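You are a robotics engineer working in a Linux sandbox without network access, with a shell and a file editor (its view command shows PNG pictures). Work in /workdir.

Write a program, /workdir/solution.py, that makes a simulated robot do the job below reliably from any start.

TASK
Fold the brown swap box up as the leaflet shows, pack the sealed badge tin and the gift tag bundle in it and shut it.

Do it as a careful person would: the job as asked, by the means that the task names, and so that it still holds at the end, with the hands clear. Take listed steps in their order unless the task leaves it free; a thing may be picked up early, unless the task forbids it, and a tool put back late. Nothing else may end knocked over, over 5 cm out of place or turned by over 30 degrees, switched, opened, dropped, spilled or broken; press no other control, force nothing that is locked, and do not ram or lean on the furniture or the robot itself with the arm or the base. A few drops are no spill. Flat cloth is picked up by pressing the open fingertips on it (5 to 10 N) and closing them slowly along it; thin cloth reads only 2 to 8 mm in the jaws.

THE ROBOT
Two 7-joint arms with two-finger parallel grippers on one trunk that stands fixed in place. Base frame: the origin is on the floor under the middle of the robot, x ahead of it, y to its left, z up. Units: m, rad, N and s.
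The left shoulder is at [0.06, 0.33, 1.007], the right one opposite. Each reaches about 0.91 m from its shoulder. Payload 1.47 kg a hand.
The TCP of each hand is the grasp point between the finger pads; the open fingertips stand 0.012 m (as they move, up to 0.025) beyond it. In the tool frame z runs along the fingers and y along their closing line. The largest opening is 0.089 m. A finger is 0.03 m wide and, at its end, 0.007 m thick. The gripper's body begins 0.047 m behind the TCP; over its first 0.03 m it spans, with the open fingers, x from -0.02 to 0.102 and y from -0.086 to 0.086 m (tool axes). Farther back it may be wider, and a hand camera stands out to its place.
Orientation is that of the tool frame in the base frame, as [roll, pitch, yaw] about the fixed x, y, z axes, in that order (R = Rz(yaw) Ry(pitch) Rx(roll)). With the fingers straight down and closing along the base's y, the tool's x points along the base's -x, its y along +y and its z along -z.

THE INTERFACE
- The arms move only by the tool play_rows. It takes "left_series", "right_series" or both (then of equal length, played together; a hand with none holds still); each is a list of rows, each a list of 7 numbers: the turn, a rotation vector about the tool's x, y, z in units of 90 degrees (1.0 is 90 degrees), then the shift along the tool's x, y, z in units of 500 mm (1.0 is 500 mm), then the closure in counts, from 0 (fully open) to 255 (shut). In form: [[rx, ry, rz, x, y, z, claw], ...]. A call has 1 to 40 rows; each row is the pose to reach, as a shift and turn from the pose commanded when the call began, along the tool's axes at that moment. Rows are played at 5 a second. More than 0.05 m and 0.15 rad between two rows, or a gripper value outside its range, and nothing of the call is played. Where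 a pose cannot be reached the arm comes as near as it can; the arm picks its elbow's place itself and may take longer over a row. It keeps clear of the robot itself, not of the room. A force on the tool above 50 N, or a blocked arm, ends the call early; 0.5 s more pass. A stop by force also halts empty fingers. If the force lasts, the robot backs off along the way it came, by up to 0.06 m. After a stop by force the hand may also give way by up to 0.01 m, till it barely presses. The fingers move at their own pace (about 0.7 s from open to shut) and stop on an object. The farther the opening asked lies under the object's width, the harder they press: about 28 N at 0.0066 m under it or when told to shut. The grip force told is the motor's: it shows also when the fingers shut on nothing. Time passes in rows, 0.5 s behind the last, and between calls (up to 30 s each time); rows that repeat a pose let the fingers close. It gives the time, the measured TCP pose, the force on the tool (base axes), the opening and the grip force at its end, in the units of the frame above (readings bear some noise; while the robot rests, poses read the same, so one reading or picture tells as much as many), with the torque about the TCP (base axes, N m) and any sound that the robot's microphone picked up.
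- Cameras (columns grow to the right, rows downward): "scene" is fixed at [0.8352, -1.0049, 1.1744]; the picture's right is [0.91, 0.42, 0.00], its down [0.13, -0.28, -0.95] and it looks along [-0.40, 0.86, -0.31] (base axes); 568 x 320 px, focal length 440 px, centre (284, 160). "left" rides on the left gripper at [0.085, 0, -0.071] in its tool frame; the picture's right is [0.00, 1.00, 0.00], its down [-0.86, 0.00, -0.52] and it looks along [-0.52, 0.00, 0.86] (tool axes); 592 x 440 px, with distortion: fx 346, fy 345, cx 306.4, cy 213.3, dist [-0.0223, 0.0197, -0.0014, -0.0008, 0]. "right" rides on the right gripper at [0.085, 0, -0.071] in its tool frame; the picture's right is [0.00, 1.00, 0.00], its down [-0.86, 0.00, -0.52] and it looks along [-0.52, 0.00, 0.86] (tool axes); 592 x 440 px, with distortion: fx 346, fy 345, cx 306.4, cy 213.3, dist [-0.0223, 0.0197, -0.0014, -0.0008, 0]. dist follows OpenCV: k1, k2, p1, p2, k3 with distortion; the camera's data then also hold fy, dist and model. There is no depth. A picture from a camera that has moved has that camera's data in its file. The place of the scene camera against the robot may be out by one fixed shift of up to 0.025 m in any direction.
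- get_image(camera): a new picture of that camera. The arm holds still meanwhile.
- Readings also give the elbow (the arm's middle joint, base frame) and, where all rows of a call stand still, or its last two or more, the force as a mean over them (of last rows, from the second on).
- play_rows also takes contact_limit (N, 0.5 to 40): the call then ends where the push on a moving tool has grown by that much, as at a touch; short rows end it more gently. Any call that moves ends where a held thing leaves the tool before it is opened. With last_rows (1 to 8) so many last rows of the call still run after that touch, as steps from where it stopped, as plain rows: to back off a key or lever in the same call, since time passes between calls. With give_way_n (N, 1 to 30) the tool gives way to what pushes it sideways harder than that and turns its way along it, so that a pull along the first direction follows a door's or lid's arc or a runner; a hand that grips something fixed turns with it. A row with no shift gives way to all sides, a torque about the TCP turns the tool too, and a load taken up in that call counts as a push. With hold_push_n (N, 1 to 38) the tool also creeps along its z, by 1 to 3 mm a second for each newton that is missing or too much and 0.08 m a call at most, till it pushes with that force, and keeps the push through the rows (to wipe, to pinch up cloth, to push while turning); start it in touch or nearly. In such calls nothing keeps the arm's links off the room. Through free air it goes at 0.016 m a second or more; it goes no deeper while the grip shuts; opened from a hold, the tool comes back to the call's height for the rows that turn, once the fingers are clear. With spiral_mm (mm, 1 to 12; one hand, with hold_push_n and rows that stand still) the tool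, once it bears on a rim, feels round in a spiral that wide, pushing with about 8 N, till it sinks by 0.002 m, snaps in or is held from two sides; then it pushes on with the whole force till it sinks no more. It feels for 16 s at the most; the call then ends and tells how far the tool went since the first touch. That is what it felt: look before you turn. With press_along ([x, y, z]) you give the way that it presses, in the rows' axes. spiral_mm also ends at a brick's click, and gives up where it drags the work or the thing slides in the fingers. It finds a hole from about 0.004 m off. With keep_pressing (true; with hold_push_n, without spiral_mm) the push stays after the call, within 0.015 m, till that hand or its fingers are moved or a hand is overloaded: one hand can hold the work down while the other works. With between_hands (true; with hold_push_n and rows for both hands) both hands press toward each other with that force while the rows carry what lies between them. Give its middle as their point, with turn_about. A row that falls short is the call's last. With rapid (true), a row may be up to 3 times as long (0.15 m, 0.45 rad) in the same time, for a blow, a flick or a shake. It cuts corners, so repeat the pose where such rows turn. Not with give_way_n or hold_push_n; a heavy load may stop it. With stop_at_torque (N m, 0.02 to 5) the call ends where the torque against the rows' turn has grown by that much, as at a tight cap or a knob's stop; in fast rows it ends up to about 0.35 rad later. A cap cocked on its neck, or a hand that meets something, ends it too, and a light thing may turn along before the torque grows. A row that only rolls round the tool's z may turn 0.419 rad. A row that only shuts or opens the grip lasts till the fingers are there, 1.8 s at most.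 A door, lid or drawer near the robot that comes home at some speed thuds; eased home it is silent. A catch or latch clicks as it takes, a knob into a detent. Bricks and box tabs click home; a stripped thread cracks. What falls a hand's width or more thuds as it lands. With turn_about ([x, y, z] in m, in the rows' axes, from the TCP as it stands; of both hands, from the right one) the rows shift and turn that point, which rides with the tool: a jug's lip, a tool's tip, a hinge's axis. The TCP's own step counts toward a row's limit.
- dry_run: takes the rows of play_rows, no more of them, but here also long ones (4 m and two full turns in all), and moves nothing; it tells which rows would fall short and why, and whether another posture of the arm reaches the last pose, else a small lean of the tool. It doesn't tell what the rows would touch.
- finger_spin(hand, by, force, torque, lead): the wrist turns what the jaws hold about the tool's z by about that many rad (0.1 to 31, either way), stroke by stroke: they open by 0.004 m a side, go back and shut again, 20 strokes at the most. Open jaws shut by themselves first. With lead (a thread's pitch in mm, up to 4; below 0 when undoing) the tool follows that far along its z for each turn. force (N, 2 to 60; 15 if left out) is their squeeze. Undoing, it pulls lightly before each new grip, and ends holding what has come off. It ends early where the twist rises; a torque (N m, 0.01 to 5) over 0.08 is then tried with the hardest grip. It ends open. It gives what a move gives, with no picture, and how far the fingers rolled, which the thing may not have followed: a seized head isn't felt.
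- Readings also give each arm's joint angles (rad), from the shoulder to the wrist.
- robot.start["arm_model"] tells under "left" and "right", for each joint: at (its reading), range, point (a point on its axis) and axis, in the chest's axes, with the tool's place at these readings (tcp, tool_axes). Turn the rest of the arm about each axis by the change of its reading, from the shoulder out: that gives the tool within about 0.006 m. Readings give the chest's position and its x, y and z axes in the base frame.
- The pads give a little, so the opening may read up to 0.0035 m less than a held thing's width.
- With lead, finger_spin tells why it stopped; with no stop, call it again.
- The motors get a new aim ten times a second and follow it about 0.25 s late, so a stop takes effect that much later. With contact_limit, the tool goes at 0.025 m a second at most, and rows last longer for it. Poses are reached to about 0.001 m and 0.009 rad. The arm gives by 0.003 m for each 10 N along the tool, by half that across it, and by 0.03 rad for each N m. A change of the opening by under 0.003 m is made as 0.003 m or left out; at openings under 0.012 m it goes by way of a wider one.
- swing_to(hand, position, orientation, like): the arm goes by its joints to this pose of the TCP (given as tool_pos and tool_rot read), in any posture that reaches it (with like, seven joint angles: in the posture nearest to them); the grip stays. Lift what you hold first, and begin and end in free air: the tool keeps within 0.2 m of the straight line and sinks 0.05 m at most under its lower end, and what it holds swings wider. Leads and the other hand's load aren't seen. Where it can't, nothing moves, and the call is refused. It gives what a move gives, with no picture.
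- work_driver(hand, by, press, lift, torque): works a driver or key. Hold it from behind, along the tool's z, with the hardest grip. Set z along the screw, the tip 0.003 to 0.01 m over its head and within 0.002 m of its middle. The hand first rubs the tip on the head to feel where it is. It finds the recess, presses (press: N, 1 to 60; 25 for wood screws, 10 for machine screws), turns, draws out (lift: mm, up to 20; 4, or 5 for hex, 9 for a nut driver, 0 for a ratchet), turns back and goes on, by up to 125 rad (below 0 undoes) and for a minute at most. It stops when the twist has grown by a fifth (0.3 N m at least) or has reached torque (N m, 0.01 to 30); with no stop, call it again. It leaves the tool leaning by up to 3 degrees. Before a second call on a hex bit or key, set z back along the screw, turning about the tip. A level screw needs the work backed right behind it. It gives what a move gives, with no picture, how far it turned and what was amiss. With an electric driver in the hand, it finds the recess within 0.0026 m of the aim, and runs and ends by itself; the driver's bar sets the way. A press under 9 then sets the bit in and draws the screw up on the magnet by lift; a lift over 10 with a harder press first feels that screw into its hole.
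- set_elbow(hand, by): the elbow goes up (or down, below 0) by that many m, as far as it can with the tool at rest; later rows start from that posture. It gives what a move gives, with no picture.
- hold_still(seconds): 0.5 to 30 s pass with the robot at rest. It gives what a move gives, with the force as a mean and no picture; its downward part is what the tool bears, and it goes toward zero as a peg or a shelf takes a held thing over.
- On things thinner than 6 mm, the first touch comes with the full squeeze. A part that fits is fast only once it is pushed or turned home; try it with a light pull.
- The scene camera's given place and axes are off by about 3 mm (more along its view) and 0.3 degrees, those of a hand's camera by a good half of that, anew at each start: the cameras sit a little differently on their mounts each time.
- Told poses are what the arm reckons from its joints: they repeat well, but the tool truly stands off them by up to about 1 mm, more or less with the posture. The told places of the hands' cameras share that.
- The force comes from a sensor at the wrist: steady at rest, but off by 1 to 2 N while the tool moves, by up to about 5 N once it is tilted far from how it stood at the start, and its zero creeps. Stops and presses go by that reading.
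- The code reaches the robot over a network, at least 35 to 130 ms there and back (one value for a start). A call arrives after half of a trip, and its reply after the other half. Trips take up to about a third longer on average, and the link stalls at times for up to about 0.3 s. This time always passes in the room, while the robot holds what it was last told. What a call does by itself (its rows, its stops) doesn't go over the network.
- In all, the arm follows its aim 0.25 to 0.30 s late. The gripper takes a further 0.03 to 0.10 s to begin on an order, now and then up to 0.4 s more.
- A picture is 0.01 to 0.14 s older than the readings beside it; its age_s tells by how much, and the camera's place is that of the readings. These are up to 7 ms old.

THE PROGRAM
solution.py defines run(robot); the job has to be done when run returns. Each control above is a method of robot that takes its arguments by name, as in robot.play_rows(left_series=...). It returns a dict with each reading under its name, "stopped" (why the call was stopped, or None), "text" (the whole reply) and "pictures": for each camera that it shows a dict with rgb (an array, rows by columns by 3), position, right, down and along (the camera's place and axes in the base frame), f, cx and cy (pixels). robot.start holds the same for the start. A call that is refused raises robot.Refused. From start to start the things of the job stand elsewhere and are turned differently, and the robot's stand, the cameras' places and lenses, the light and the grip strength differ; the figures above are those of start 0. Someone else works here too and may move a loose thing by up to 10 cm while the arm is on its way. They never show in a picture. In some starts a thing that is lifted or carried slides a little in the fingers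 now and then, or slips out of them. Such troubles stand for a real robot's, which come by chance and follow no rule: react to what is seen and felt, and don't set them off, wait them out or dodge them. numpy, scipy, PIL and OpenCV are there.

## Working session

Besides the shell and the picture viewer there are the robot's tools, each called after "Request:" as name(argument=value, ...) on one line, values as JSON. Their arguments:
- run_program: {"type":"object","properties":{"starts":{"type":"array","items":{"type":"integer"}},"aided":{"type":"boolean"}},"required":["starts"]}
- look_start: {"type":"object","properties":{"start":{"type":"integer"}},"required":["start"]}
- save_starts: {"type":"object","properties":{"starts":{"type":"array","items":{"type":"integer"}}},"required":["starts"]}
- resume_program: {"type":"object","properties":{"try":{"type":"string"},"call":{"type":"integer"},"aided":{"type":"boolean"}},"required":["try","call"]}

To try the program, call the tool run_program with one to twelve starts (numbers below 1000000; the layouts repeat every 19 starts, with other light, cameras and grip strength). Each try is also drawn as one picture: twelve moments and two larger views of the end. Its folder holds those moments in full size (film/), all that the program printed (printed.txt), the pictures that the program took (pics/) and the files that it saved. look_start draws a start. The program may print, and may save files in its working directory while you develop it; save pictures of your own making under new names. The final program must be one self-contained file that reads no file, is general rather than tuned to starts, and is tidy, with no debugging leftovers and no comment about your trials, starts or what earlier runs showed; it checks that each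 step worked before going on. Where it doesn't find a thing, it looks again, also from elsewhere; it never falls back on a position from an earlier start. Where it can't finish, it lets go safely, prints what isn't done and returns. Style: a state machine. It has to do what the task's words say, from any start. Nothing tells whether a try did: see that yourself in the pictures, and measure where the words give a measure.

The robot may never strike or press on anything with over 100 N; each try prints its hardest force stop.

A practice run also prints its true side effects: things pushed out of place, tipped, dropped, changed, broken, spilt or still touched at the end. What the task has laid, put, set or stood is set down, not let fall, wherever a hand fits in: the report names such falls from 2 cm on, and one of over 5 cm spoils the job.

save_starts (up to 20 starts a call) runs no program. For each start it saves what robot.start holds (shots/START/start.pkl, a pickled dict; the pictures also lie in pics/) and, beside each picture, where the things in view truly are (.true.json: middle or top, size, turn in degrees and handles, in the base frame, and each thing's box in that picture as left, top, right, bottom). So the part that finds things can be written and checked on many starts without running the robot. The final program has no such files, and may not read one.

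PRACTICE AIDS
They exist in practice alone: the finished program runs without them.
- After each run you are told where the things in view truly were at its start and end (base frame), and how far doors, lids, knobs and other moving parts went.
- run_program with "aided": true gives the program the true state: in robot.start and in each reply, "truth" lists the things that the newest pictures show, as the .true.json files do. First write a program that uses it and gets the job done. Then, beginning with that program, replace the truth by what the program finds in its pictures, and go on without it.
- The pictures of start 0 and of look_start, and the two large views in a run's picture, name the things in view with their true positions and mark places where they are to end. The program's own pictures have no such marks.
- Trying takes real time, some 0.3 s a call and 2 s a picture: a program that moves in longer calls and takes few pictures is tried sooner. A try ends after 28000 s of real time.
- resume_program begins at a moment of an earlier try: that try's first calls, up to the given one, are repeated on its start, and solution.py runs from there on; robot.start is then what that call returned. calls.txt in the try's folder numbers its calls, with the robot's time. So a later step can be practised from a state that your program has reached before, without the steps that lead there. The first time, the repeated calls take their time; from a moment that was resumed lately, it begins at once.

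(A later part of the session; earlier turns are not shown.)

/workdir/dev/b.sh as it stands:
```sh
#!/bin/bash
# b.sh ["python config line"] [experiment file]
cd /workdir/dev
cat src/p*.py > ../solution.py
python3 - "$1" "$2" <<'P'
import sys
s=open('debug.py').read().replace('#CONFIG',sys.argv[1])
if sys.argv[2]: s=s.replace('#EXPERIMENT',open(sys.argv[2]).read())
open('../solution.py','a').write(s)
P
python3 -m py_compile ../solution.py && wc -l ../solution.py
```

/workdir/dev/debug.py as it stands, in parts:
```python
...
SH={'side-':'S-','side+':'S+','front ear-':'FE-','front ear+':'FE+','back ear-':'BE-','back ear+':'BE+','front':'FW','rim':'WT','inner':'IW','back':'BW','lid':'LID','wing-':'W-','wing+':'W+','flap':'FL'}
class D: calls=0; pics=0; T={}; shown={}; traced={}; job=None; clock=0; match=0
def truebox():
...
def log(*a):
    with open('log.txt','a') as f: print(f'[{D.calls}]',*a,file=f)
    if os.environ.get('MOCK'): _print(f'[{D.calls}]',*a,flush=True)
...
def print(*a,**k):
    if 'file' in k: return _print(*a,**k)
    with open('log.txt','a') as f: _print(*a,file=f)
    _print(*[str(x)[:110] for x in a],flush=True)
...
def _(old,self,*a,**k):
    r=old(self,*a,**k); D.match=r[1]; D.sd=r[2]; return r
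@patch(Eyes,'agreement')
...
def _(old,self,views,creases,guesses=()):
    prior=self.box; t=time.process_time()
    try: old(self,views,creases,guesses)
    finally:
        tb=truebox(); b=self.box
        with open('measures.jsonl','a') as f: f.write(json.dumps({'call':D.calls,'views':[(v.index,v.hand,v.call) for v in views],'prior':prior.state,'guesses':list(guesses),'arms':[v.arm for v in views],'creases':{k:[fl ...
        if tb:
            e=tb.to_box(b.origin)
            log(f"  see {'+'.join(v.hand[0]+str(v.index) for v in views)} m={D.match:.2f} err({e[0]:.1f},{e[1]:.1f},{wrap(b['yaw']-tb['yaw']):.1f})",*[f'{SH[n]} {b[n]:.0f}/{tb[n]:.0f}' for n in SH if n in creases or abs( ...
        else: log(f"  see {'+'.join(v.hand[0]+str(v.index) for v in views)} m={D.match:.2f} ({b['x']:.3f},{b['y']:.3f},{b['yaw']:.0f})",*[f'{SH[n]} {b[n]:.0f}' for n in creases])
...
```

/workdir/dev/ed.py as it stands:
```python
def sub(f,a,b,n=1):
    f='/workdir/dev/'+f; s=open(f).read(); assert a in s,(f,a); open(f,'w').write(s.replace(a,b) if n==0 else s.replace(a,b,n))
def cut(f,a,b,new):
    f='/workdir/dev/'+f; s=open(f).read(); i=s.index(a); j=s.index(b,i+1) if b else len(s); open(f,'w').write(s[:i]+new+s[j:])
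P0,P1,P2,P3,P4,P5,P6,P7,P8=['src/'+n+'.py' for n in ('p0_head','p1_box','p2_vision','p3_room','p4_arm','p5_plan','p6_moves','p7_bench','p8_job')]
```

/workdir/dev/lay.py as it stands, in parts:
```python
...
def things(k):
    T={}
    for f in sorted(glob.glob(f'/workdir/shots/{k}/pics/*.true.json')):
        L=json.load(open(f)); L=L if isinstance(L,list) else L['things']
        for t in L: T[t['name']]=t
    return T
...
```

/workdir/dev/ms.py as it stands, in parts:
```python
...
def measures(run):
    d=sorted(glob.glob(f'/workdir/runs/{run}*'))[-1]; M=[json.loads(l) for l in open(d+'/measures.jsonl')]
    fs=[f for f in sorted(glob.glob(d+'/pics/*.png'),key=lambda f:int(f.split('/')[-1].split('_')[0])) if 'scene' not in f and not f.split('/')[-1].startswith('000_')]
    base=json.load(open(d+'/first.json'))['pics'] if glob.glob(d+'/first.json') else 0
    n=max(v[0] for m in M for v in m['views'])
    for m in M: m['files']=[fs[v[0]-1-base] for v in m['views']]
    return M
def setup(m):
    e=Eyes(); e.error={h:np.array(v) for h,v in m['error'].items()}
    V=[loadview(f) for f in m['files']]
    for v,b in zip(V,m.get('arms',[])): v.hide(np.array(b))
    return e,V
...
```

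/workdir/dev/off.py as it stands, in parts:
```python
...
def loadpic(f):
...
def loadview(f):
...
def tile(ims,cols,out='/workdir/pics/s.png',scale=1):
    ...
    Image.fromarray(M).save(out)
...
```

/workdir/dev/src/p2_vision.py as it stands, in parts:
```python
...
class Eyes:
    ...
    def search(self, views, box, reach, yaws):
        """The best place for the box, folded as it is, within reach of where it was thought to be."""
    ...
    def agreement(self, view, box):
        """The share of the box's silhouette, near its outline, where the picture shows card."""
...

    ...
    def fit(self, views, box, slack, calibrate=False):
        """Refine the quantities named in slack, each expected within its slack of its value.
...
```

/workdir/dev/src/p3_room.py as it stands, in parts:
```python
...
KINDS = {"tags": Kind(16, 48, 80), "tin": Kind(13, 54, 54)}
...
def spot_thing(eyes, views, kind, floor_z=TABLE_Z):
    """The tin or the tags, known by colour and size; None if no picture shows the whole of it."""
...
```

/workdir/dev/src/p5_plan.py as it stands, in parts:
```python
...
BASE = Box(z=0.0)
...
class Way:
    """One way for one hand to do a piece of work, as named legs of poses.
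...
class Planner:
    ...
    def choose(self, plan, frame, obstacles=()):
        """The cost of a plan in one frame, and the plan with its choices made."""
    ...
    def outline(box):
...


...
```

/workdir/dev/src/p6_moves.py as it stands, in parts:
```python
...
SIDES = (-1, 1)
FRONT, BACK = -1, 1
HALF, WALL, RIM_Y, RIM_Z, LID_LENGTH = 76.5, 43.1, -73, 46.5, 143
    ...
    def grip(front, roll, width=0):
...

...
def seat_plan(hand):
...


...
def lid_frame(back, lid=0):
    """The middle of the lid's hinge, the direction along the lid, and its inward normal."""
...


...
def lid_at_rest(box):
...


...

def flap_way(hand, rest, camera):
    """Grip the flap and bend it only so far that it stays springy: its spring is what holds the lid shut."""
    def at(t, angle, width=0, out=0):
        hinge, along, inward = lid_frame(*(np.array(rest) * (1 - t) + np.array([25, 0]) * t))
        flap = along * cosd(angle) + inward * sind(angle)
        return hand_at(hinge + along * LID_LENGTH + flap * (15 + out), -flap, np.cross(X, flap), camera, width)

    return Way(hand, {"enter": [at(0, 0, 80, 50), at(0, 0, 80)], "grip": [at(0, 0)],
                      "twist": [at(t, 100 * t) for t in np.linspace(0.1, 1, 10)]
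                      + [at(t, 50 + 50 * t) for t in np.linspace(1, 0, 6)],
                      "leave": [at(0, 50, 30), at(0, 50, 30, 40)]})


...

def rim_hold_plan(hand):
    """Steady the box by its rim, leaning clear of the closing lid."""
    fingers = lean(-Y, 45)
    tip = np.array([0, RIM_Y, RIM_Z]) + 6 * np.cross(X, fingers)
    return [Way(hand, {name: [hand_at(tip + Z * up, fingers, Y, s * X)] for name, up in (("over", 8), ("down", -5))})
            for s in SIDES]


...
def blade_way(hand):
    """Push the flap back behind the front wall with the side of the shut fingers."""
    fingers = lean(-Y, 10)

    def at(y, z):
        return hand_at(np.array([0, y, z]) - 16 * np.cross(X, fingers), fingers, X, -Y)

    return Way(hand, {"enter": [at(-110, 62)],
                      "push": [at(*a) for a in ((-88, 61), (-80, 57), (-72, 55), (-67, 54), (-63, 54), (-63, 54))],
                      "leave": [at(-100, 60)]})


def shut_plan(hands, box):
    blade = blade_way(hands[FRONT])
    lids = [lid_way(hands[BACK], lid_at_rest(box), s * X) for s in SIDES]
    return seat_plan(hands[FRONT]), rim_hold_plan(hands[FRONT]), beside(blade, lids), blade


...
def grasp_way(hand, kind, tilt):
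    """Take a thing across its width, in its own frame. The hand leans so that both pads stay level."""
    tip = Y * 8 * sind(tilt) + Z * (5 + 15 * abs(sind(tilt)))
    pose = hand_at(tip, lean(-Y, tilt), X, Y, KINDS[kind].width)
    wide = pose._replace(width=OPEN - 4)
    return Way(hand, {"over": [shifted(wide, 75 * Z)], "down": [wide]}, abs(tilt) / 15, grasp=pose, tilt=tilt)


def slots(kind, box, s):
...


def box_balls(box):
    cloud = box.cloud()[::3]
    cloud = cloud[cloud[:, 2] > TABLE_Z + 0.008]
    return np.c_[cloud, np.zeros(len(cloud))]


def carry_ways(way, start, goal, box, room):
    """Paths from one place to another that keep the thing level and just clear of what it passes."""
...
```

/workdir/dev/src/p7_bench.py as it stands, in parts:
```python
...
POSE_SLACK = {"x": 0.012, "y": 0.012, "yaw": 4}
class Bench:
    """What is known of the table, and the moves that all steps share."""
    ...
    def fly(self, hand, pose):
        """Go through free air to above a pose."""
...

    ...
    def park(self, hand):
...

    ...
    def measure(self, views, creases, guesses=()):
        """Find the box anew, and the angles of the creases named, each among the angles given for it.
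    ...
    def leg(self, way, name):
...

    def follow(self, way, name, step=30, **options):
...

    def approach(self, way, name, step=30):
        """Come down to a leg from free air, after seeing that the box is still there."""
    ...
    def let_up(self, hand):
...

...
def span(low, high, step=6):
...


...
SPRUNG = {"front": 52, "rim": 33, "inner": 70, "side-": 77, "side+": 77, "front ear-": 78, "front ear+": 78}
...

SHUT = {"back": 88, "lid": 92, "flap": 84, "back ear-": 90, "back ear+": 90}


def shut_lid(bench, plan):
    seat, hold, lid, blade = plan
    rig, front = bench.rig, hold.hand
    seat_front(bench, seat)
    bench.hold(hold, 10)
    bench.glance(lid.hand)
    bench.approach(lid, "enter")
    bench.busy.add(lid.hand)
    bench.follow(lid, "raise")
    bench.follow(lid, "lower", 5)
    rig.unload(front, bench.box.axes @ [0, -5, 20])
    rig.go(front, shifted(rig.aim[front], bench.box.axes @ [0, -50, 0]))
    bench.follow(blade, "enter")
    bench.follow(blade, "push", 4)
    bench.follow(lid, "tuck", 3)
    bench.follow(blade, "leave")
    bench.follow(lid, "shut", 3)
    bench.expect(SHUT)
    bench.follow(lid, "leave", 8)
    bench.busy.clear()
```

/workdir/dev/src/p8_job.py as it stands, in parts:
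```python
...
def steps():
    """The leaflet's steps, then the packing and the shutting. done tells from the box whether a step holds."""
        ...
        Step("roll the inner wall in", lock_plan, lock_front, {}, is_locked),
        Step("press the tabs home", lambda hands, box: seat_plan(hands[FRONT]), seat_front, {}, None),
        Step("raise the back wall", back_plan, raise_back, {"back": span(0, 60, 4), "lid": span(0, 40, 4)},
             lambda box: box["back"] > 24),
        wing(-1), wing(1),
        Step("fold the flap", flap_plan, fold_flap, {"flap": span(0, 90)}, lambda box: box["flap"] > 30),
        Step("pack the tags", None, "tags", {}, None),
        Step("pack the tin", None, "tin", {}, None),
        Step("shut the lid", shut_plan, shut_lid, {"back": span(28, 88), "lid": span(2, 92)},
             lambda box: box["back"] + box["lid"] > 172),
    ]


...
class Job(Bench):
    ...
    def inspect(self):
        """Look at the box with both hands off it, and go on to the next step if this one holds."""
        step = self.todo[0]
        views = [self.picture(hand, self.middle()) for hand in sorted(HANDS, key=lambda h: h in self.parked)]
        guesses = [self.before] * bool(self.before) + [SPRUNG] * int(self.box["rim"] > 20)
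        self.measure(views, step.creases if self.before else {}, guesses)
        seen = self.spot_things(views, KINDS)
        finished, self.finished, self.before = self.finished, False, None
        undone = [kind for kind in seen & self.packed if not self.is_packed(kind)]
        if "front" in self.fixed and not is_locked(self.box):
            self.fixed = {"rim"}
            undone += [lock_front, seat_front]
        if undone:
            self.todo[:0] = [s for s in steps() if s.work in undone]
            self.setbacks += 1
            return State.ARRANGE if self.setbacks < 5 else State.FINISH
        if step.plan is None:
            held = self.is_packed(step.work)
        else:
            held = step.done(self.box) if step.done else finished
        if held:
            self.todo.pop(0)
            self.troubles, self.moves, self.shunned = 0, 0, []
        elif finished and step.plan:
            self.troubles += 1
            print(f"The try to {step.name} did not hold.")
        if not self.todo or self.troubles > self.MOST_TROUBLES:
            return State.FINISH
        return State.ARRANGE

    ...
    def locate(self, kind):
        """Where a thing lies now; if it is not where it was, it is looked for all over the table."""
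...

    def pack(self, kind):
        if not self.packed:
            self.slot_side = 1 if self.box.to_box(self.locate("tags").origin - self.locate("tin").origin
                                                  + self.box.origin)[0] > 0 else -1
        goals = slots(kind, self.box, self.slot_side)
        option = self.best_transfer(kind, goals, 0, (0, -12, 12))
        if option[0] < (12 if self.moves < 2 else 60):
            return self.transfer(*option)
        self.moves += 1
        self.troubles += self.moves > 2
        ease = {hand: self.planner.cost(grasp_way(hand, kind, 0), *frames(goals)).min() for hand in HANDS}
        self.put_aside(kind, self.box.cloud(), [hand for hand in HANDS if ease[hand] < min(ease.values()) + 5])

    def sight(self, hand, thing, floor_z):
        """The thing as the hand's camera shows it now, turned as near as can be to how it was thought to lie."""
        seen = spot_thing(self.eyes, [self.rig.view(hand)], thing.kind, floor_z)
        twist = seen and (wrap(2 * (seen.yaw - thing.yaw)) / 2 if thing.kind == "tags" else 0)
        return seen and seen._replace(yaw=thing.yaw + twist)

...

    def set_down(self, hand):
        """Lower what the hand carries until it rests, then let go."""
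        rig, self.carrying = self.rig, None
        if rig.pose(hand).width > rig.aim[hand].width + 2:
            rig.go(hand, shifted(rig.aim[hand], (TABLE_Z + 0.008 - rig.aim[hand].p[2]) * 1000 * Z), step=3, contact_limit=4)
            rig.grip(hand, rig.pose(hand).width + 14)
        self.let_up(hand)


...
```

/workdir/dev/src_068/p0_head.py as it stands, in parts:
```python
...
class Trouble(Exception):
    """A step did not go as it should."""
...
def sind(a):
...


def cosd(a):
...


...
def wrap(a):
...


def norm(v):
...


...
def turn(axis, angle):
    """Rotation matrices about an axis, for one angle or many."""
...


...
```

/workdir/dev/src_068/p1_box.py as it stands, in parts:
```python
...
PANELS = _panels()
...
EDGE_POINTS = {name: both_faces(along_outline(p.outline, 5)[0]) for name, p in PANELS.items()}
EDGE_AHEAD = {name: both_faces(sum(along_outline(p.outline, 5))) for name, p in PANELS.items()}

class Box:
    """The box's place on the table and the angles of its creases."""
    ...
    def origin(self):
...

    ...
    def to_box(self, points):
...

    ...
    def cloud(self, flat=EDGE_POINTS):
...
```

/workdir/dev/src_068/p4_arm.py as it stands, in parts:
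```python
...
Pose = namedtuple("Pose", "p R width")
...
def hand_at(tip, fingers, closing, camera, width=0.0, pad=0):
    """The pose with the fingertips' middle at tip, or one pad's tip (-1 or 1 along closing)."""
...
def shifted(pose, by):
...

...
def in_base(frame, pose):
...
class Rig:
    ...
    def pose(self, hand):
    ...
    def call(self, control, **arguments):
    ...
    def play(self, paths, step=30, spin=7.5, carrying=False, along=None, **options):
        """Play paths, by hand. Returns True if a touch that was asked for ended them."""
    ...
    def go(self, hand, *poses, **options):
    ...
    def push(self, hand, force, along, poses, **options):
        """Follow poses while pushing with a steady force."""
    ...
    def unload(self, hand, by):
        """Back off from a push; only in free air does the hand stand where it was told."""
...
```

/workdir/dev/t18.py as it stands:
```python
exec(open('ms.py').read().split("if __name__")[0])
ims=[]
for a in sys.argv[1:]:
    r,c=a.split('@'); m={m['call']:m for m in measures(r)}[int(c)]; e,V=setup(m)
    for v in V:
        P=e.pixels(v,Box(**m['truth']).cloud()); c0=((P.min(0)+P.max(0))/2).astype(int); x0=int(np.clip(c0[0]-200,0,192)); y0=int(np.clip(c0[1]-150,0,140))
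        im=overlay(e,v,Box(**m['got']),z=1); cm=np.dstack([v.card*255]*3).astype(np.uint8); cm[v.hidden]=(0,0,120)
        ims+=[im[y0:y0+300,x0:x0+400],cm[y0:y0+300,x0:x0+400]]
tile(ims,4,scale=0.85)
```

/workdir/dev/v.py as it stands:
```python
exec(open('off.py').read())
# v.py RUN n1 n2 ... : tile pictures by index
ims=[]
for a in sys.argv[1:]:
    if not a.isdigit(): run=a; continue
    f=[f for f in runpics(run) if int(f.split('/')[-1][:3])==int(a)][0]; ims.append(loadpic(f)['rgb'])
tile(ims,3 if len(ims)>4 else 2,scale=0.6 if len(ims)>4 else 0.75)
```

View /workdir/pics/s.png

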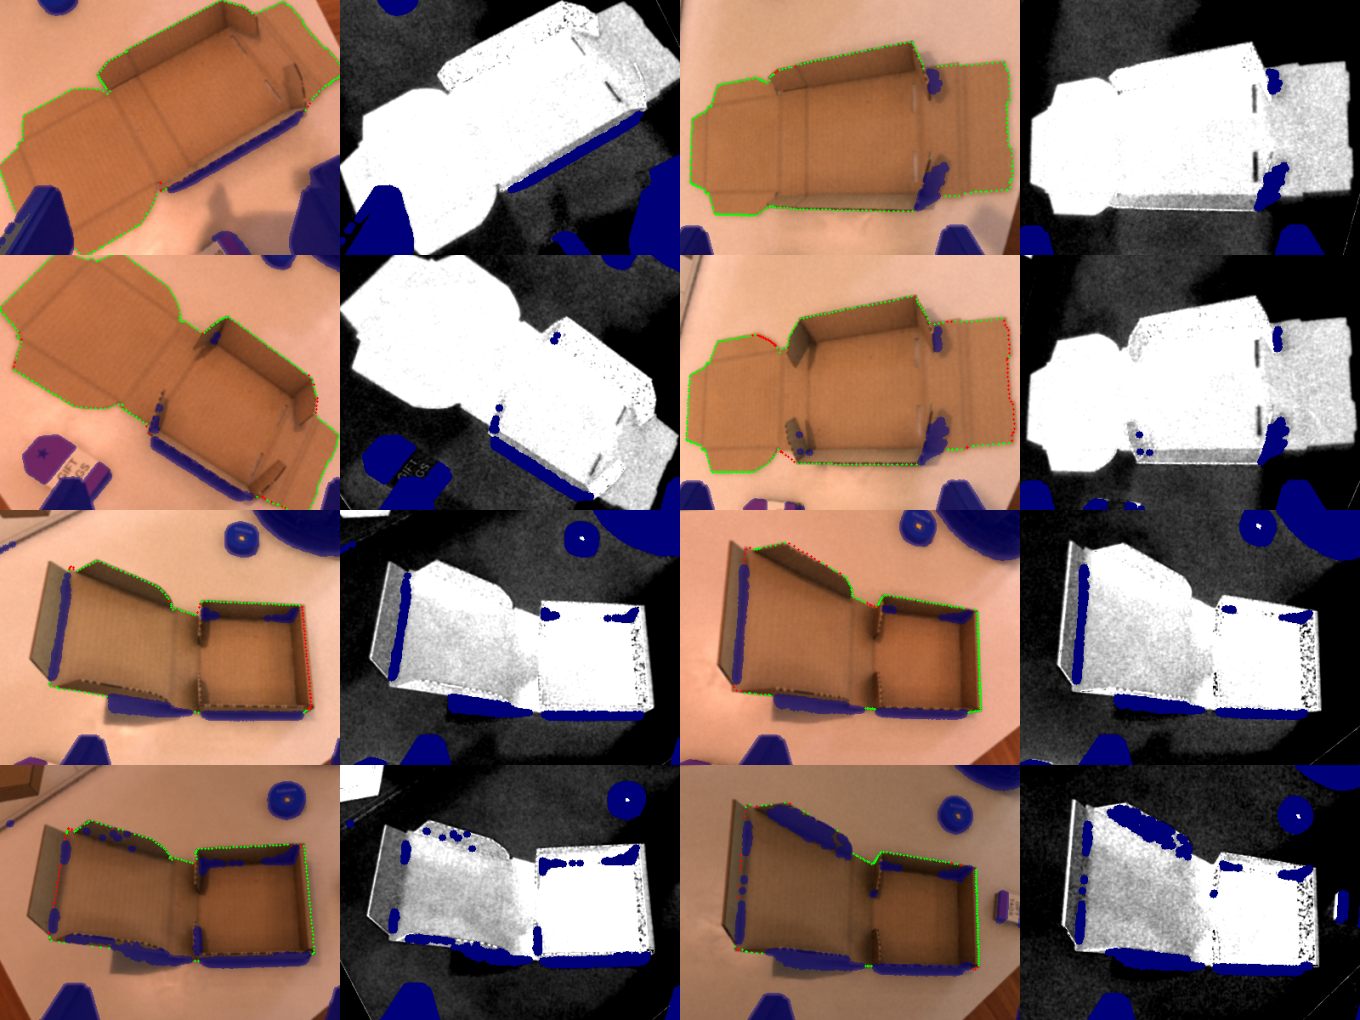

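```bash
cd /workdir/dev; python3 v.py 072_start10 499 504 513 520
```

```text
Traceback (most recent call last):
  File "/workdir/dev/v.py", line 6, in <module>
    f=[f for f in runpics(run) if int(f.split('/')[-1][:3])==int(a)][0]; ims.append(loadpic(f)['rgb'])
      ~~~~~~~~~~~~~~~~~~~~~~~~~~~~~~~~~~~~~~~~~~~~~~~~~~~~~~~~~~~~~~^^^
IndexError: list index out of range
```

View /workdir/pics/s.png

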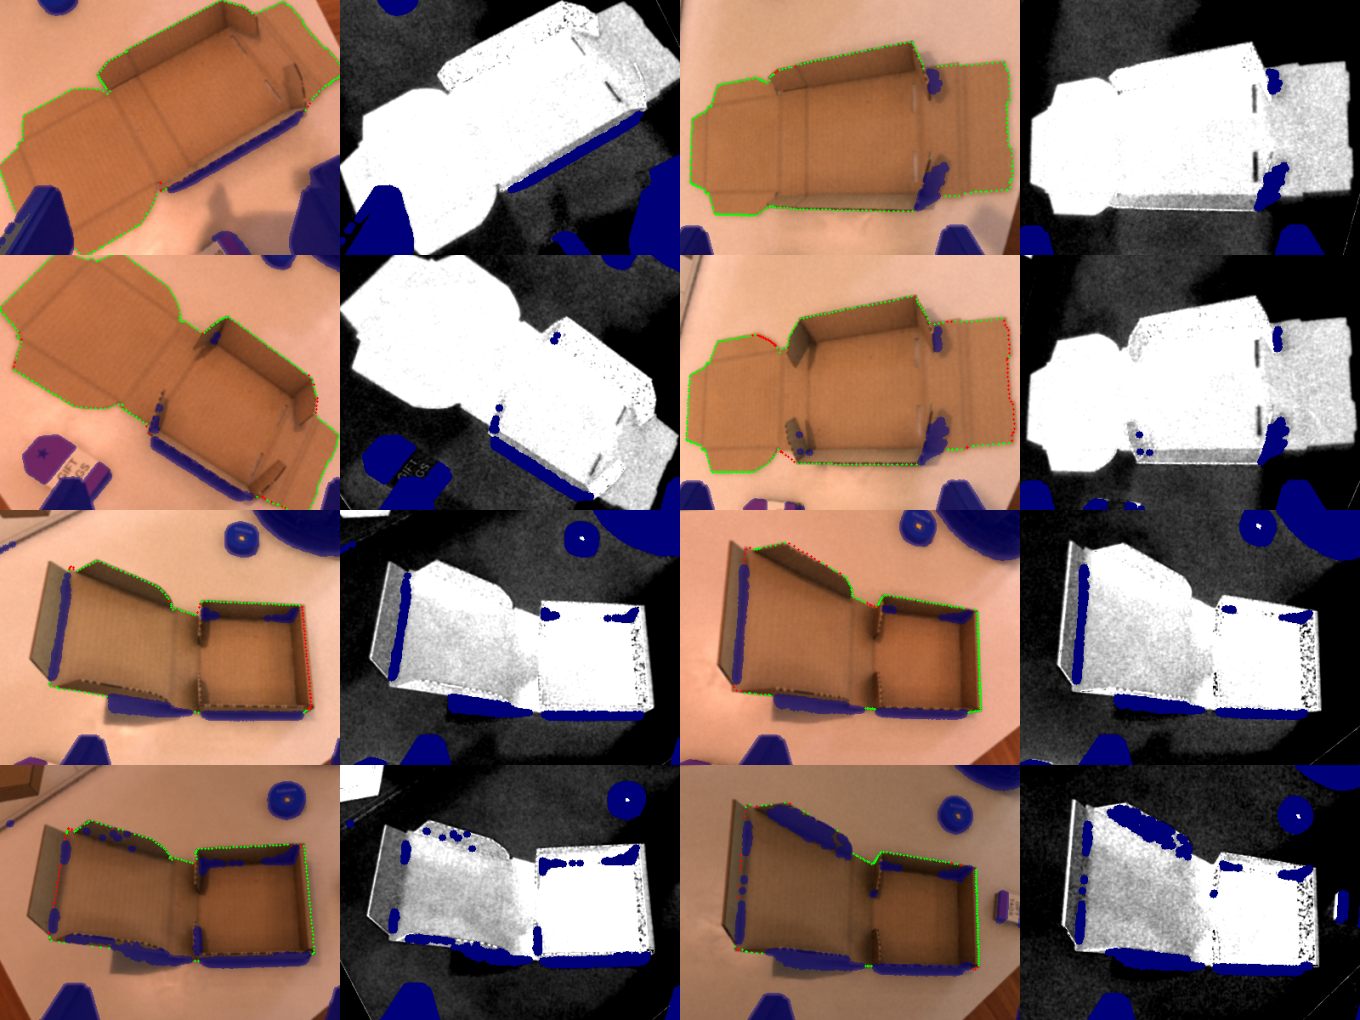

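```bash
cd /workdir/dev; ls ../runs/072_start10/pics | grep png | tr '\n' ' ' | cut -c650-1100; cat ms.py | head -20
```

```text
73_right.png 376_right.png 383_left.png 413_right.png 416_left.png 421_right.png 427_left.png 439_left.png 456_right.png 459_left.png 463_left.png 474_left.png 477_right.png 480_right.png 486_left.png 499_left.png 516_right.png 519_left.png 523_right.png 529_left.png 546_right.png 549_left.png 554_right.png 559_right.png 568_right.png 572_left.png 576_left.png 585_left.png 588_right.png 593_left.png 603_left.png 606_right.png 611_left.png 620_left
# offline access to the measure() calls of a run
exec(open('/workdir/dev/off.py').read())
def measures(run):
    d=sorted(glob.glob(f'/workdir/runs/{run}*'))[-1]; M=[json.loads(l) for l in open(d+'/measures.jsonl')]
    fs=[f for f in sorted(glob.glob(d+'/pics/*.png'),key=lambda f:int(f.split('/')[-1].split('_')[0])) if 'scene' not in f and not f.split('/')[-1].startswith('000_')]
    base=json.load(open(d+'/first.json'))['pics'] if glob.glob(d+'/first.json') else 0
    n=max(v[0] for m in M for v in m['views'])
    for m in M: m['files']=[fs[v[0]-1-base] for v in m['views']]
    return M
def setup(m):
    e=Eyes(); e.error={h:np.array(v) for h,v in m['error'].items()}
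    V=[loadview(f) for f in m['files']]
    for v,b in zip(V,m.get('arms',[])): v.hide(np.array(b))
    return e,V
if __name__=='__main__':
    M={m['call']:m for m in measures(sys.argv[1])}; ims=[]
    for c in sys.argv[2:]:
        m=M[int(c.rstrip('t'))]; e,V=setup(m); print(m['files'])
        for v in V: ims.append(overlay(e,v,Box(**m['truth' if c.endswith('t') else 'got']),z=1))
    tile(ims,min(3,len(ims)) if len(ims)!=4 else 2)
```

```bash
cd /workdir/dev; cat >> off.py <<'E'
def picat(run,call):
    d=sorted(glob.glob(f'/workdir/runs/{run}'))[-1]
    calls=[int(l.split()[0]) for l in open(d+'/calls.txt') if 'get_image' in l]
    fs=[f for f in sorted(glob.glob(d+'/pics/*.png'),key=lambda f:int(f.split('/')[-1].split('_')[0])) if 'scene' not in f and not f.split('/')[-1].startswith('000_')]
    return fs[calls.index(call)-len(calls)]
E
cat > v.py <<'E'
exec(open('off.py').read())
# v.py RUN call1 call2 ... : tile the pictures of get_image calls
ims=[]
for a in sys.argv[1:]:
    if not a.isdigit(): run=a; continue
    ims.append(loadpic(picat(run,int(a)))['rgb'])
tile(ims,3 if len(ims)>4 else 2,scale=0.6 if len(ims)>4 else 0.75)
E
python3 v.py 072_start10 499 504 513 520 && echo ok
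```

```text
ok
```

View /workdir/pics/s.png

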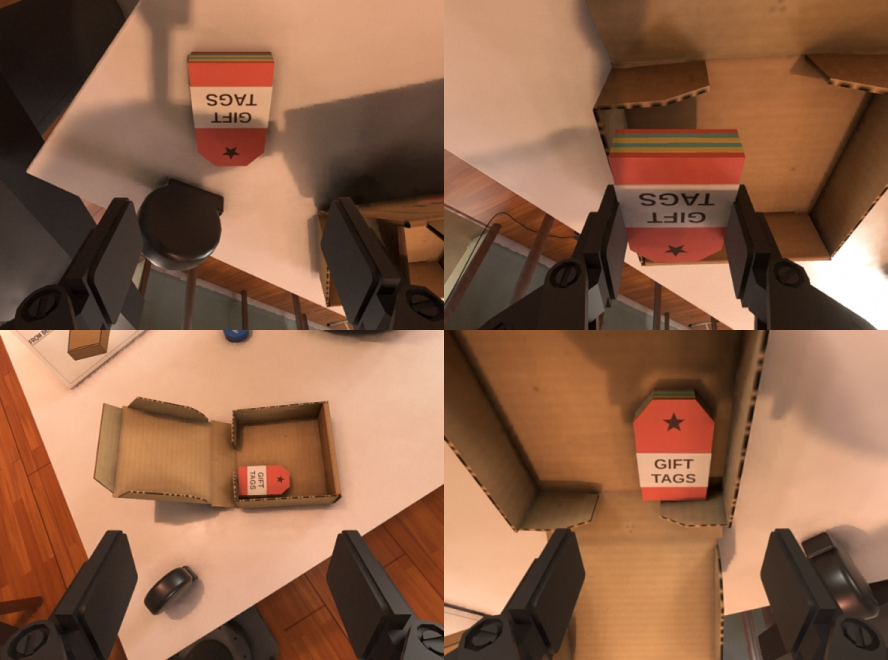

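```bash
cd /workdir/dev; cat > t20.py <<'E'
exec(open('ms.py').read().split("if __name__")[0])
import re
for d in sorted(glob.glob('/workdir/runs/072_*')):
    run=d.split('/')[-1]; M=measures(run); L=open(d+'/log.txt').read().splitlines()
    imgs=[int(l.split()[0]) for l in open(d+'/calls.txt') if 'get_image' in l]
    pk=False
    for i,l in enumerate(L):
        if '== ' in l: pk='pack' in l
        if pk and 'transfer' in l and 'done' in L[i+1]:
            a,b=(int(re.match(r'\[(\d+)',x)[1]) for x in L[i:i+2]); c=[k for k in imgs if a<k<b]
            if len(c)<2: continue
            m=[m for m in M if m['call']<=a][-1]; nxt=[m for m in M if m['call']>b][0]
            goal=np.array([float(x) for x in re.findall(r'-?\d\.\d*',l.split('->')[1])][:2])
            if norm(goal-Box(**m['got']).origin[:2])>0.06: continue
            B=Bench.__new__(Bench); B.eyes,_=setup(m); B.box=Box(**m['got']); B.fixed=set(m['fixed']); v=loadview(picat(run,c[1]))
            tb=Box(**nxt['truth']); ag=B.eyes.agreement(v,B.box)
            box=B.eyes.search([v],B.box,0.04,B.box['yaw']+np.arange(-6,7,2))
            bx,match,sd=B.eyes.fit([v],box,{**POSE_SLACK,'back':4,'side-':2,'side+':2})
            print(run,l.split()[2],'agree %.2f'%ag,'prior',np.round(tb.to_box(B.box.origin)[:2],1),'search',np.round(tb.to_box(box.origin)[:2],1),'fit',np.round(tb.to_box(bx.origin)[:2],1),round(wrap(bx['yaw']-tb['yaw']),1),'m %.2f'%match,np.round([sd['x']*1000,sd['y']*1000,sd['yaw']],1))
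E
python3 t20.py
```

```text
072_start10 tags agree 0.33 prior [-6.6 32. ] search [16.  -7.2] fit [10.7  2. ] 0.7 m 0.37 [0.8 1.5 0.7]
072_start13 tags agree 0.89 prior [-2.6 -0.6] search [ 1.  -8.8] fit [-1.6  1.5] -0.0 m 0.47 [0.6 0.5 0.3]
072_start13 tin agree 1.00 prior [-1.7 -0.4] search [-1.7 -0.4] fit [-0.8 -1. ] -0.3 m 0.76 [0.1 0.2 0.2]
072_start16 tags agree 0.89 prior [1.9 3.2] search [ 2.9 -0.7] fit [3.7 1.2] -0.1 m 0.40 [0.5 0.3 0.1]
072_start16 tin agree 0.99 prior [1.2 2.3] search [0.2 6.1] fit [0.8 4.4] 0.0 m 0.88 [0.1 0.1 0.1]
072_start17 tags agree 0.98 prior [0.9 1.5] search [ 2.6 -3.9] fit [3.2 0.8] 0.6 m 0.57 [0.5 0.3 0.1]
072_start17 tin agree 1.00 prior [0.  1.2] search [-1.9 -2.3] fit [-1.3 -1.5] 0.3 m 0.55 [1.  0.6 0.2]
072_start2 tags agree 0.87 prior [0.3 1.4] search [ -1.7 -14.5] fit [ 1.1 -1.7] 0.3 m 0.73 [0.4 0.2 0.1]
072_start2 tin agree 0.97 prior [0.9 1.5] search [0.9 1.5] fit [ 0.3 -0.8] 1.0 m 0.40 [0.9 0.5 0.5]
072_start4 tags agree 0.90 prior [-0.6  0.9] search [-2.9 -7.7] fit [-0.2 -0.5] -0.1 m 0.42 [0.7 0.4 0.4]
072_start4 tin agree 1.00 prior [-1.1  0.6] search [-5.  -0.2] fit [-1.4  0.1] 0.2 m 0.62 [0.9 0.2 0.2]
072_start6 tags agree 0.93 prior [0.4 0.2] search [  2.9 -11.5] fit [-0.7 -0.3] 0.2 m 0.67 [0.4 0.2 0.1]
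072_start6 tin agree 1.00 prior [-0.2  0.8] search [-0.2  0.8] fit [0.4 0.9] -0.2 m 0.97 [0.3 0.2 0.2]
072_start9 tags agree 0.97 prior [-1.   0.8] search [-2.7  4.4] fit [-1.3  3.3] -0.2 m 0.42 [1.1 1.1 0.4]
072_start9 tin agree 0.80 prior [-1.8 -0.2] search [1.9 1.5] fit [0.3 1.1] -0.2 m 0.73 [0.7 0.4 0.2]
072_start9 tin agree 0.84 prior [-1.2  0.1] search [2.4 1.8] fit [1.3 0.8] -0.1 m 0.80 [1.  0.5 0.2]
```

```bash
cd /workdir/dev; cp -r src src_072
python3 - <<'E'
exec(open('ed.py').read())
# blade
cut(P6,'    return Way(hand, {"enter": [at(-110, 62)],','def shut_plan','''    return Way(hand, {"enter": [at(-110, 72)],
                      "push": [at(*a) for a in ((-88, 72), (-80, 68), (-72, 65), (-67, 64), (-63, 63), (-63, 63))],
                      "tuck": [at(-63, z) for z in (60, 56, 54, 54, 54)],
                      "leave": [at(-100, 60)]})


''')
sub(P7,'''    rig.unload(front, bench.box.axes @ [0, -5, 20])''','''    rig.unload(front, bench.box.axes @ [0, -9, 18])''')
sub(P7,'''    bench.follow(lid, "tuck", 3)
''','''    rig.play({way.hand: bench.leg(way, "tuck") for way in (lid, blade)}, step=3)
''')
# flap from its present angle, held by the rim
cut(P6,'def flap_way','def rim_hold_plan','''def flap_way(hand, box, camera):
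    """Grip the flap and bend it only so far that it stays springy: its spring is what holds the lid shut."""
    def at(t, angle, width=0, out=0):
        hinge, along, inward = lid_frame(*(np.array(lid_at_rest(box)) * (1 - t) + np.array([25, 0]) * t))
        flap = along * cosd(angle) + inward * sind(angle)
        return hand_at(hinge + along * LID_LENGTH + flap * (15 + out), -flap, np.cross(X, flap), camera, width)

    first = box["flap"]
    return Way(hand, {"enter": [at(0, first, 80, 50), at(0, first, 80)], "grip": [at(0, first)],
                      "twist": [at(t, first + (100 - first) * t) for t in np.linspace(0.1, 1, 10)]
                      + [at(t, 50 + 50 * t) for t in np.linspace(1, 0, 6)],
                      "leave": [at(0, 50, 30), at(0, 50, 30, 40)]})


def flap_plan(hands, box):
    return held(seat_plan(hands[FRONT]), [flap_way(hands[BACK], box, s * X) for s in SIDES])


''')
# obstacles: faces too
sub(P1,'''EDGE_AHEAD =''','''FACE_POINTS = {name: np.c_[np.mgrid[tuple(map(slice, p.outline.min(0), p.outline.max(0), (6j, 6j)))].reshape(2, -1).T,
                           np.zeros(36)] for name, p in PANELS.items()}
EDGE_AHEAD =''')
sub(P6,'''    cloud = box.cloud()[::3]
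''','''    cloud = np.vstack([box.cloud()[::5], box.cloud(FACE_POINTS)])
''')
sub(P6,'''    return Way(hand, {"over": [shifted(wide, 75 * Z)], "down": [wide]}, abs(tilt) / 15, grasp=pose, tilt=tilt)''',
'''    return Way(hand, {"over": [shifted(wide, 75 * Z)], "down": [shifted(wide, up * Z) for up in (50, 22, 0)]},
               abs(tilt) / 15, grasp=pose, tilt=tilt)''')
sub(P6,'def box_balls','''def nudge_plan(hands, start, goal, twist):
    """Slide a thing along the box's floor under the shut fingers, while the other hand steadies the box."""
    def way(camera):
        def at(t, up):
            ahead = turn(Z, twist * t) @ camera
            return hand_at(start + (goal - start) * t + up * Z, -Z, np.cross(Z, ahead), ahead)

        return Way(hands[BACK], {"over": [at(0, 60), at(0, 42)], "down": [at(0, 10)],
                                 "slide": [at(t, 17) for t in (0, 0, 0.5, 1, 1)]})

    return held(rim_hold_plan(hands[FRONT]), [way(camera) for camera in (X, -X, Y, -Y)])


def box_balls''')
sub(P8,'''    def pack(self, kind):
        if not self.packed:
            self.slot_side = 1 if self.box.to_box(self.locate("tags").origin - self.locate("tin").origin
                                                  + self.box.origin)[0] > 0 else -1
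        goals = slots(kind, self.box, self.slot_side)
''','''    def nudge(self, thing, goal):
        twist = wrap(2 * (goal.yaw - thing.yaw)) / 2 if thing.kind == "tags" else 0
        plan = nudge_plan(self.hands, self.box.to_box(thing.origin), self.box.to_box(goal.origin), twist)
        hold, way = self.choose(plan, self.box, limit=200)
        self.hold(hold, 14)
        self.approach(way, "over")
        self.follow(way, "down", 3, contact_limit=3)
        self.rig.push(way.hand, 6, -Z, self.leg(way, "slide"), step=2, spin=3)
        self.things[thing.kind] = goal
        self.let_up(way.hand)
        self.park(way.hand)
        self.let_up(hold.hand)

    def pack(self, kind):
        x, y, _ = self.box.to_box(self.locate(kind).origin)
        inside = max(abs(x), abs(y)) < HALF
        if not self.packed:
            self.slot_side = 1 if x > (0 if inside else self.box.to_box(self.locate("tin").origin)[0]) else -1
        goals = slots(kind, self.box, self.slot_side)
        if inside:
            self.troubles += 1
            return self.nudge(self.things[kind], goals[0])
''')
cut(P8,'    def sight(self','    def set_down','''    def sight(self, view, thing, floor_z):
        """The thing as a picture shows it, turned as near as can be to how it was thought to lie."""
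        seen = spot_thing(self.eyes, [view], thing.kind, floor_z)
        twist = seen and (wrap(2 * (seen.yaw - thing.yaw)) / 2 if thing.kind == "tags" else 0)
        return seen and seen._replace(yaw=thing.yaw + twist)

    def transfer(self, cost, way, thing, goal):
        rig, hand, kind = self.rig, way.hand, thing.kind
        if cost > 80:
            raise Trouble(f"the {kind} cannot be reached")
        self.fly(hand, in_base(thing, way.legs["over"][0]))
        rig.go(hand, in_base(thing, way.legs["over"][0]))
        seen = self.sight(rig.view(hand), thing, thing.origin[2])
        if not seen:
            del self.things[kind]
            raise Trouble(f"the {kind} is gone from its place")
        self.things[kind] = seen
        if norm(seen.origin - thing.origin) < 0.02 and abs(seen.yaw - thing.yaw) < 15:
            self.take(way, seen)
            self.carry(way, seen, goal)

    def take(self, way, thing):
        rig, hand, width = self.rig, way.hand, KINDS[thing.kind].width
        *above, low = (in_base(thing, pose) for pose in way.legs["down"])
        rig.go(hand, *above)
        if rig.go(hand, low, step=5, contact_limit=6) and rig.aim[hand].p[2] > low.p[2] + 0.006:
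            raise Trouble(f"the fingers landed on something beside the {thing.kind}")
        if abs(rig.grip(hand, width - 7) - (width - 1.5)) > 3.5:
            raise Trouble(f"the fingers missed the {thing.kind}")
        self.carrying = hand

    def carry(self, way, thing, goal):
        """Carry a thing to its goal, and back again if the goal is not as it was."""
        rig, hand = self.rig, way.hand
        route = self.choose(carry_ways(way, thing, goal, self.box, self.planner.room), BASE, limit=np.inf)
        path = [pose._replace(width=rig.aim[hand].width) for pose in route.legs["carry"]]
        rig.go(hand, *path, step=20, spin=6, carrying=True)
        view = rig.view(hand)
        held = self.sight(view, goal, route.heights[-1])
        if held and norm((held.origin - goal.origin)[:2]) < 0.04:
            p, R, width = rig.aim[hand]
            twist = turn(Z, goal.yaw - held.yaw)
            rig.go(hand, Pose(goal.origin * [1, 1, 0] + held.origin * Z + twist @ (p - held.origin), twist @ R, width),
                   carrying=True)
        if rig.pose(hand).width < KINDS[thing.kind].width - 5.5:
            raise Trouble(f"the {thing.kind} slipped out")
        above = rig.aim[hand]
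        low = shifted(above, (goal.origin[2] + 0.012 - route.heights[-1]) * 1000 * Z)
        if self.eyes.agreement(view, self.box) < 0.6 or rig.go(hand, low, step=5, carrying=True, contact_limit=5):
            rig.go(hand, above, *path[::-1], step=20, spin=6, carrying=True)
            raise Trouble(f"the place for the {thing.kind} is not as it was")
        self.things[thing.kind] = goal
        self.set_down(hand)

''')
# sprung lid
sub(P7,'''SHUT = {"back": 88, "lid": 92, "flap": 84, "back ear-": 90, "back ear+": 90}
''','''SHUT = {"back": 88, "lid": 92, "flap": 84, "back ear-": 90, "back ear+": 90}
AJAR = {"back": 52, "lid": 46, "flap": 20}
''')
sub(P8,'''{"back": span(28, 88), "lid": span(2, 92)},''','''{"lid": span(2, 92), "back": span(28, 88), "flap": span(-24, 84)},''')
sub(P8,'''        guesses = [self.before] * bool(self.before) + [SPRUNG] * int(self.box["rim"] > 20)
''','''        shutting = step.work is shut_lid
        guesses = [self.before] * bool(self.before) + [SPRUNG] * int(self.box["rim"] > 20) + [AJAR] * shutting
''')
sub(P8,'''        if undone:
''','''        if shutting and self.box["flap"] < 30 and not step.done(self.box):
            undone.append(fold_flap)
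        if undone:
''')
sub('debug.py','''    r=old(self,*a,**k); D.match=r[1]; D.sd=r[2]; return r''','''    r=old(self,*a,**k); D.match=r[1]; D.sd=r[2]; D.fits.append(r); return r''')
sub('debug.py','job=None; clock=0; match=0','job=None; clock=0; match=0; fits=[]')
sub('debug.py','''    prior=self.box; t=time.process_time()
''','''    prior=self.box; D.fits=[]
''')
sub('debug.py','''        tb=truebox(); b=self.box
        with open('measures''','''        tb=truebox(); b=self.box; D.match=max([f[1] for f in D.fits if f[0] is b] or [-max(f[1] for f in D.fits)])
        with open('measures''')
E
./b.sh ""; cat t19.py; grep -n "see " ../runs/072_start2/log.txt | tail -4;  ls ../runs/072_start2/job_* ../runs/072_start13/job_* | tr '\n' ' ' | sed 's#../runs/072_##g' | cut -c1-900
```

```text
2271 ../solution.py
# re-run recorded measures with the present code
import os; os.environ['OMP_NUM_THREADS']='1'; os.environ['OPENBLAS_NUM_THREADS']='1'
exec(open('ms.py').read().split("if __name__")[0]); cv2.setNumThreads(1)
from multiprocessing import Pool
def one(a):
    r,m=a; e,V=setup(m); b=Bench.__new__(Bench); b.eyes=e; b.box=Box(**m['prior']); b.fixed=set(m['fixed']); ms=[]
    f=e.fit
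    def fit(*a,**k):
        x=f(*a,**k); ms.append(x); return x
    e.fit=fit
    try: b.measure(V,{k:np.array(v) for k,v in m['creases'].items()},m['guesses'])
    except Trouble: return r,m['call'],0,0,'LOST'
    t=Box(**m['truth']); mt=[x[1] for x in ms if x[0] is b.box][0]
    return r,m['call'],mt,norm(t.to_box(b.box.origin)[:2]),' '.join(f"{k}:{m['prior'][k]:.0f}>{b.box[k]:.0f}/{t[k]:.0f}" for k in m['creases'] if abs(b.box[k]-t[k])>11)
J=[(d.split('/')[-1],m) for r in sys.argv[1:] for d in sorted(glob.glob(f'/workdir/runs/{r}')) for m in measures(d.split('/')[-1]) if m['truth']]
R=Pool(os.cpu_count()).map(one,J,1)
print(len(R),'match',np.round(np.percentile([x[2] for x in R],[2,10,50]),2),'err',np.round(np.percentile([x[3] for x in R],[50,90,99]),1))
print('; '.join(f'{r[4:]}@{c} m{m:.2f} e{e:.1f} {s}' for r,c,m,e,s in R if s or e>3.2 or m<0.78))
158:[621]   see l91+r92 m=0.55 err(-3.2,4.1,0.1) BW 88/51 LID 92/45 FL 84/-5
161:[626]   see r93+l94 m=0.46 err(-3.2,4.1,0.2) BW 88/51 LID 92/45 FL 84/-5
164:[631]   see l95+r96 m=0.55 err(-3.2,4.1,0.1) BW 88/51 LID 92/45 FL 84/-5
167:[636]   see r97+l98 m=0.58 err(-3.2,4.1,0.2) BW 88/51 LID 92/45 FL 84/-5
start13/job_102.pkl start13/job_133.pkl start13/job_14.pkl start13/job_143.pkl start13/job_166.pkl start13/job_176.pkl start13/job_199.pkl start13/job_209.pkl start13/job_233.pkl start13/job_243.pkl start13/job_266.pkl start13/job_276.pkl start13/job_29.pkl start13/job_308.pkl start13/job_318.pkl start13/job_339.pkl start13/job_349.pkl start13/job_36.pkl start13/job_360.pkl start13/job_367.pkl start13/job_389.pkl start13/job_399.pkl start13/job_432.pkl start13/job_442.pkl start13/job_478.pkl start13/job_48.pkl start13/job_488.pkl start13/job_496.pkl start13/job_503.pkl start13/job_538.pkl start13/job_545.pkl start13/job_579.pkl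 start13/job_58.pkl start13/job_586.pkl start13/job_620.pkl start13/job_627.pkl start13/job_649.pkl start13/job_656.pkl start13/job_671.pkl start13/job_678.pkl start13/job_693.pkl start13/job_70.pkl start13/job_700.pkl start13/job_729.pkl start13/job_739.pkl start1
```

```bash
cd /workdir/dev; cat > t21.py <<'E'
exec(open('ms.py').read().split("if __name__")[0])
for d in sorted(glob.glob('/workdir/runs/072_*')):
    run=d.split('/')[-1]; M=[m for m in measures(run) if 'flap' not in m['creases'] and m['prior']['lid']>80]
    for m in M[:2]:
        e,V=setup(m); b=Bench.__new__(Bench); b.eyes=e; b.box=Box(**m['prior']); b.fixed=set(m['fixed']); ms=[]
        f=e.fit
        def fit(*a,**k):
            x=f(*a,**k); ms.append(x); return x
        e.fit=fit; t0=time.time()
        try: b.measure(V,steps()[-1].creases,m['guesses']+[AJAR])
        except Trouble: print('lost')
        t=Box(**m['truth']); print(run,m['call'],[round(x[1],2) for x in ms],*[f'{n} {b.box[n]:.0f}/{t[n]:.0f}' for n in ('back','lid','flap')],np.round(t.to_box(b.box.origin)[:2],1),round(time.time()-t0,1))
E
python3 t21.py; ls ../runs/072_start2/job_* | sed 's/.*job_//' | sort -n | tail -8 | tr '\n' ' '; python3 mock.py 069_start2 2>&1 | tail -12
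```

```text
072_start13 739 [np.float64(0.61), np.float64(0.82), np.float64(0.48), np.float64(0.74)] back 48/50 lid 48/46 flap 26/25 [-1.4 -0.1] 0.8
072_start13 744 [np.float64(0.55), np.float64(0.72), np.float64(0.48), np.float64(0.72)] back 51/50 lid 48/46 flap 14/25 [-1.1  0.1] 0.9
072_start16 770 [np.float64(0.72), np.float64(0.76), np.float64(0.32), np.float64(0.74)] back 91/89 lid 92/93 flap 84/87 [2.8 1. ] 0.9
072_start17 612 [np.float64(0.84), np.float64(0.76), np.float64(0.39), np.float64(0.76)] back 93/88 lid 84/94 flap 64/86 [-1.4  1.2] 0.9
072_start2 601 [np.float64(0.46), np.float64(0.65), np.float64(0.51), np.float64(0.6)] back 46/51 lid 50/45 flap -4/-5 [ 2.9 -1.7] 0.9
lost
072_start2 606 [np.float64(0.49), np.float64(0.63), np.float64(0.52), np.float64(0.63), np.float64(0.49), np.float64(0.07), np.float64(0.52), np.float64(0.63)] back 88/51 lid 92/45 flap 84/-5 [-3.2  4.1] 2.4
072_start4 659 [np.float64(0.85), np.float64(0.94), np.float64(0.3), np.float64(0.86)] back 90/89 lid 92/94 flap 66/86 [-0.7  0.4] 0.8
072_start6 600 [np.float64(0.86), np.float64(0.87), np.float64(0.35), np.float64(0.52)] back 88/87 lid 92/94 flap 84/86 [ 2.  -0.5] 0.9
072_start9 752 [np.float64(0.82), np.float64(0.89), np.float64(0.28), np.float64(0.25)] back 91/88 lid 91/93 flap 61/86 [-1.1  0.6] 0.8
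591.pkl 601.pkl 606.pkl 611.pkl 616.pkl 621.pkl 626.pkl 631.pkl [408]     done
[413] == pack the tin  t=681
[413]   transfer tin right tilt 45 cost 9.8 [ 0.876 -0.065] 275 -> [ 0.61 -0.15] 0
[420]     cost 11 0r:carry{reach: 6, wrist: 4}
[426]     done
[431] == pack the tin  t=711
[431]   transfer tin right tilt 0 cost 0.0 [ 0.61 -0.15] 0 -> [0.571 0.061] 97
[444]     done
[449] == shut the lid  t=741
[483] == finish 
The box is folded, packed and shut.
cpu 23.08396553993225
```

```bash
cd /workdir/dev; sed -i "s/im=overlay(e,v,Box(\*\*m\['got'\]),z=1)/im=overlay(e,v,e.fit(V,Box(**m['truth']),POSE_SLACK)[0],z=1)/" t18.py; python3 t18.py 072_start2@601 072_start16@770 072_start17@612 && echo ok
```

```text
ok
```

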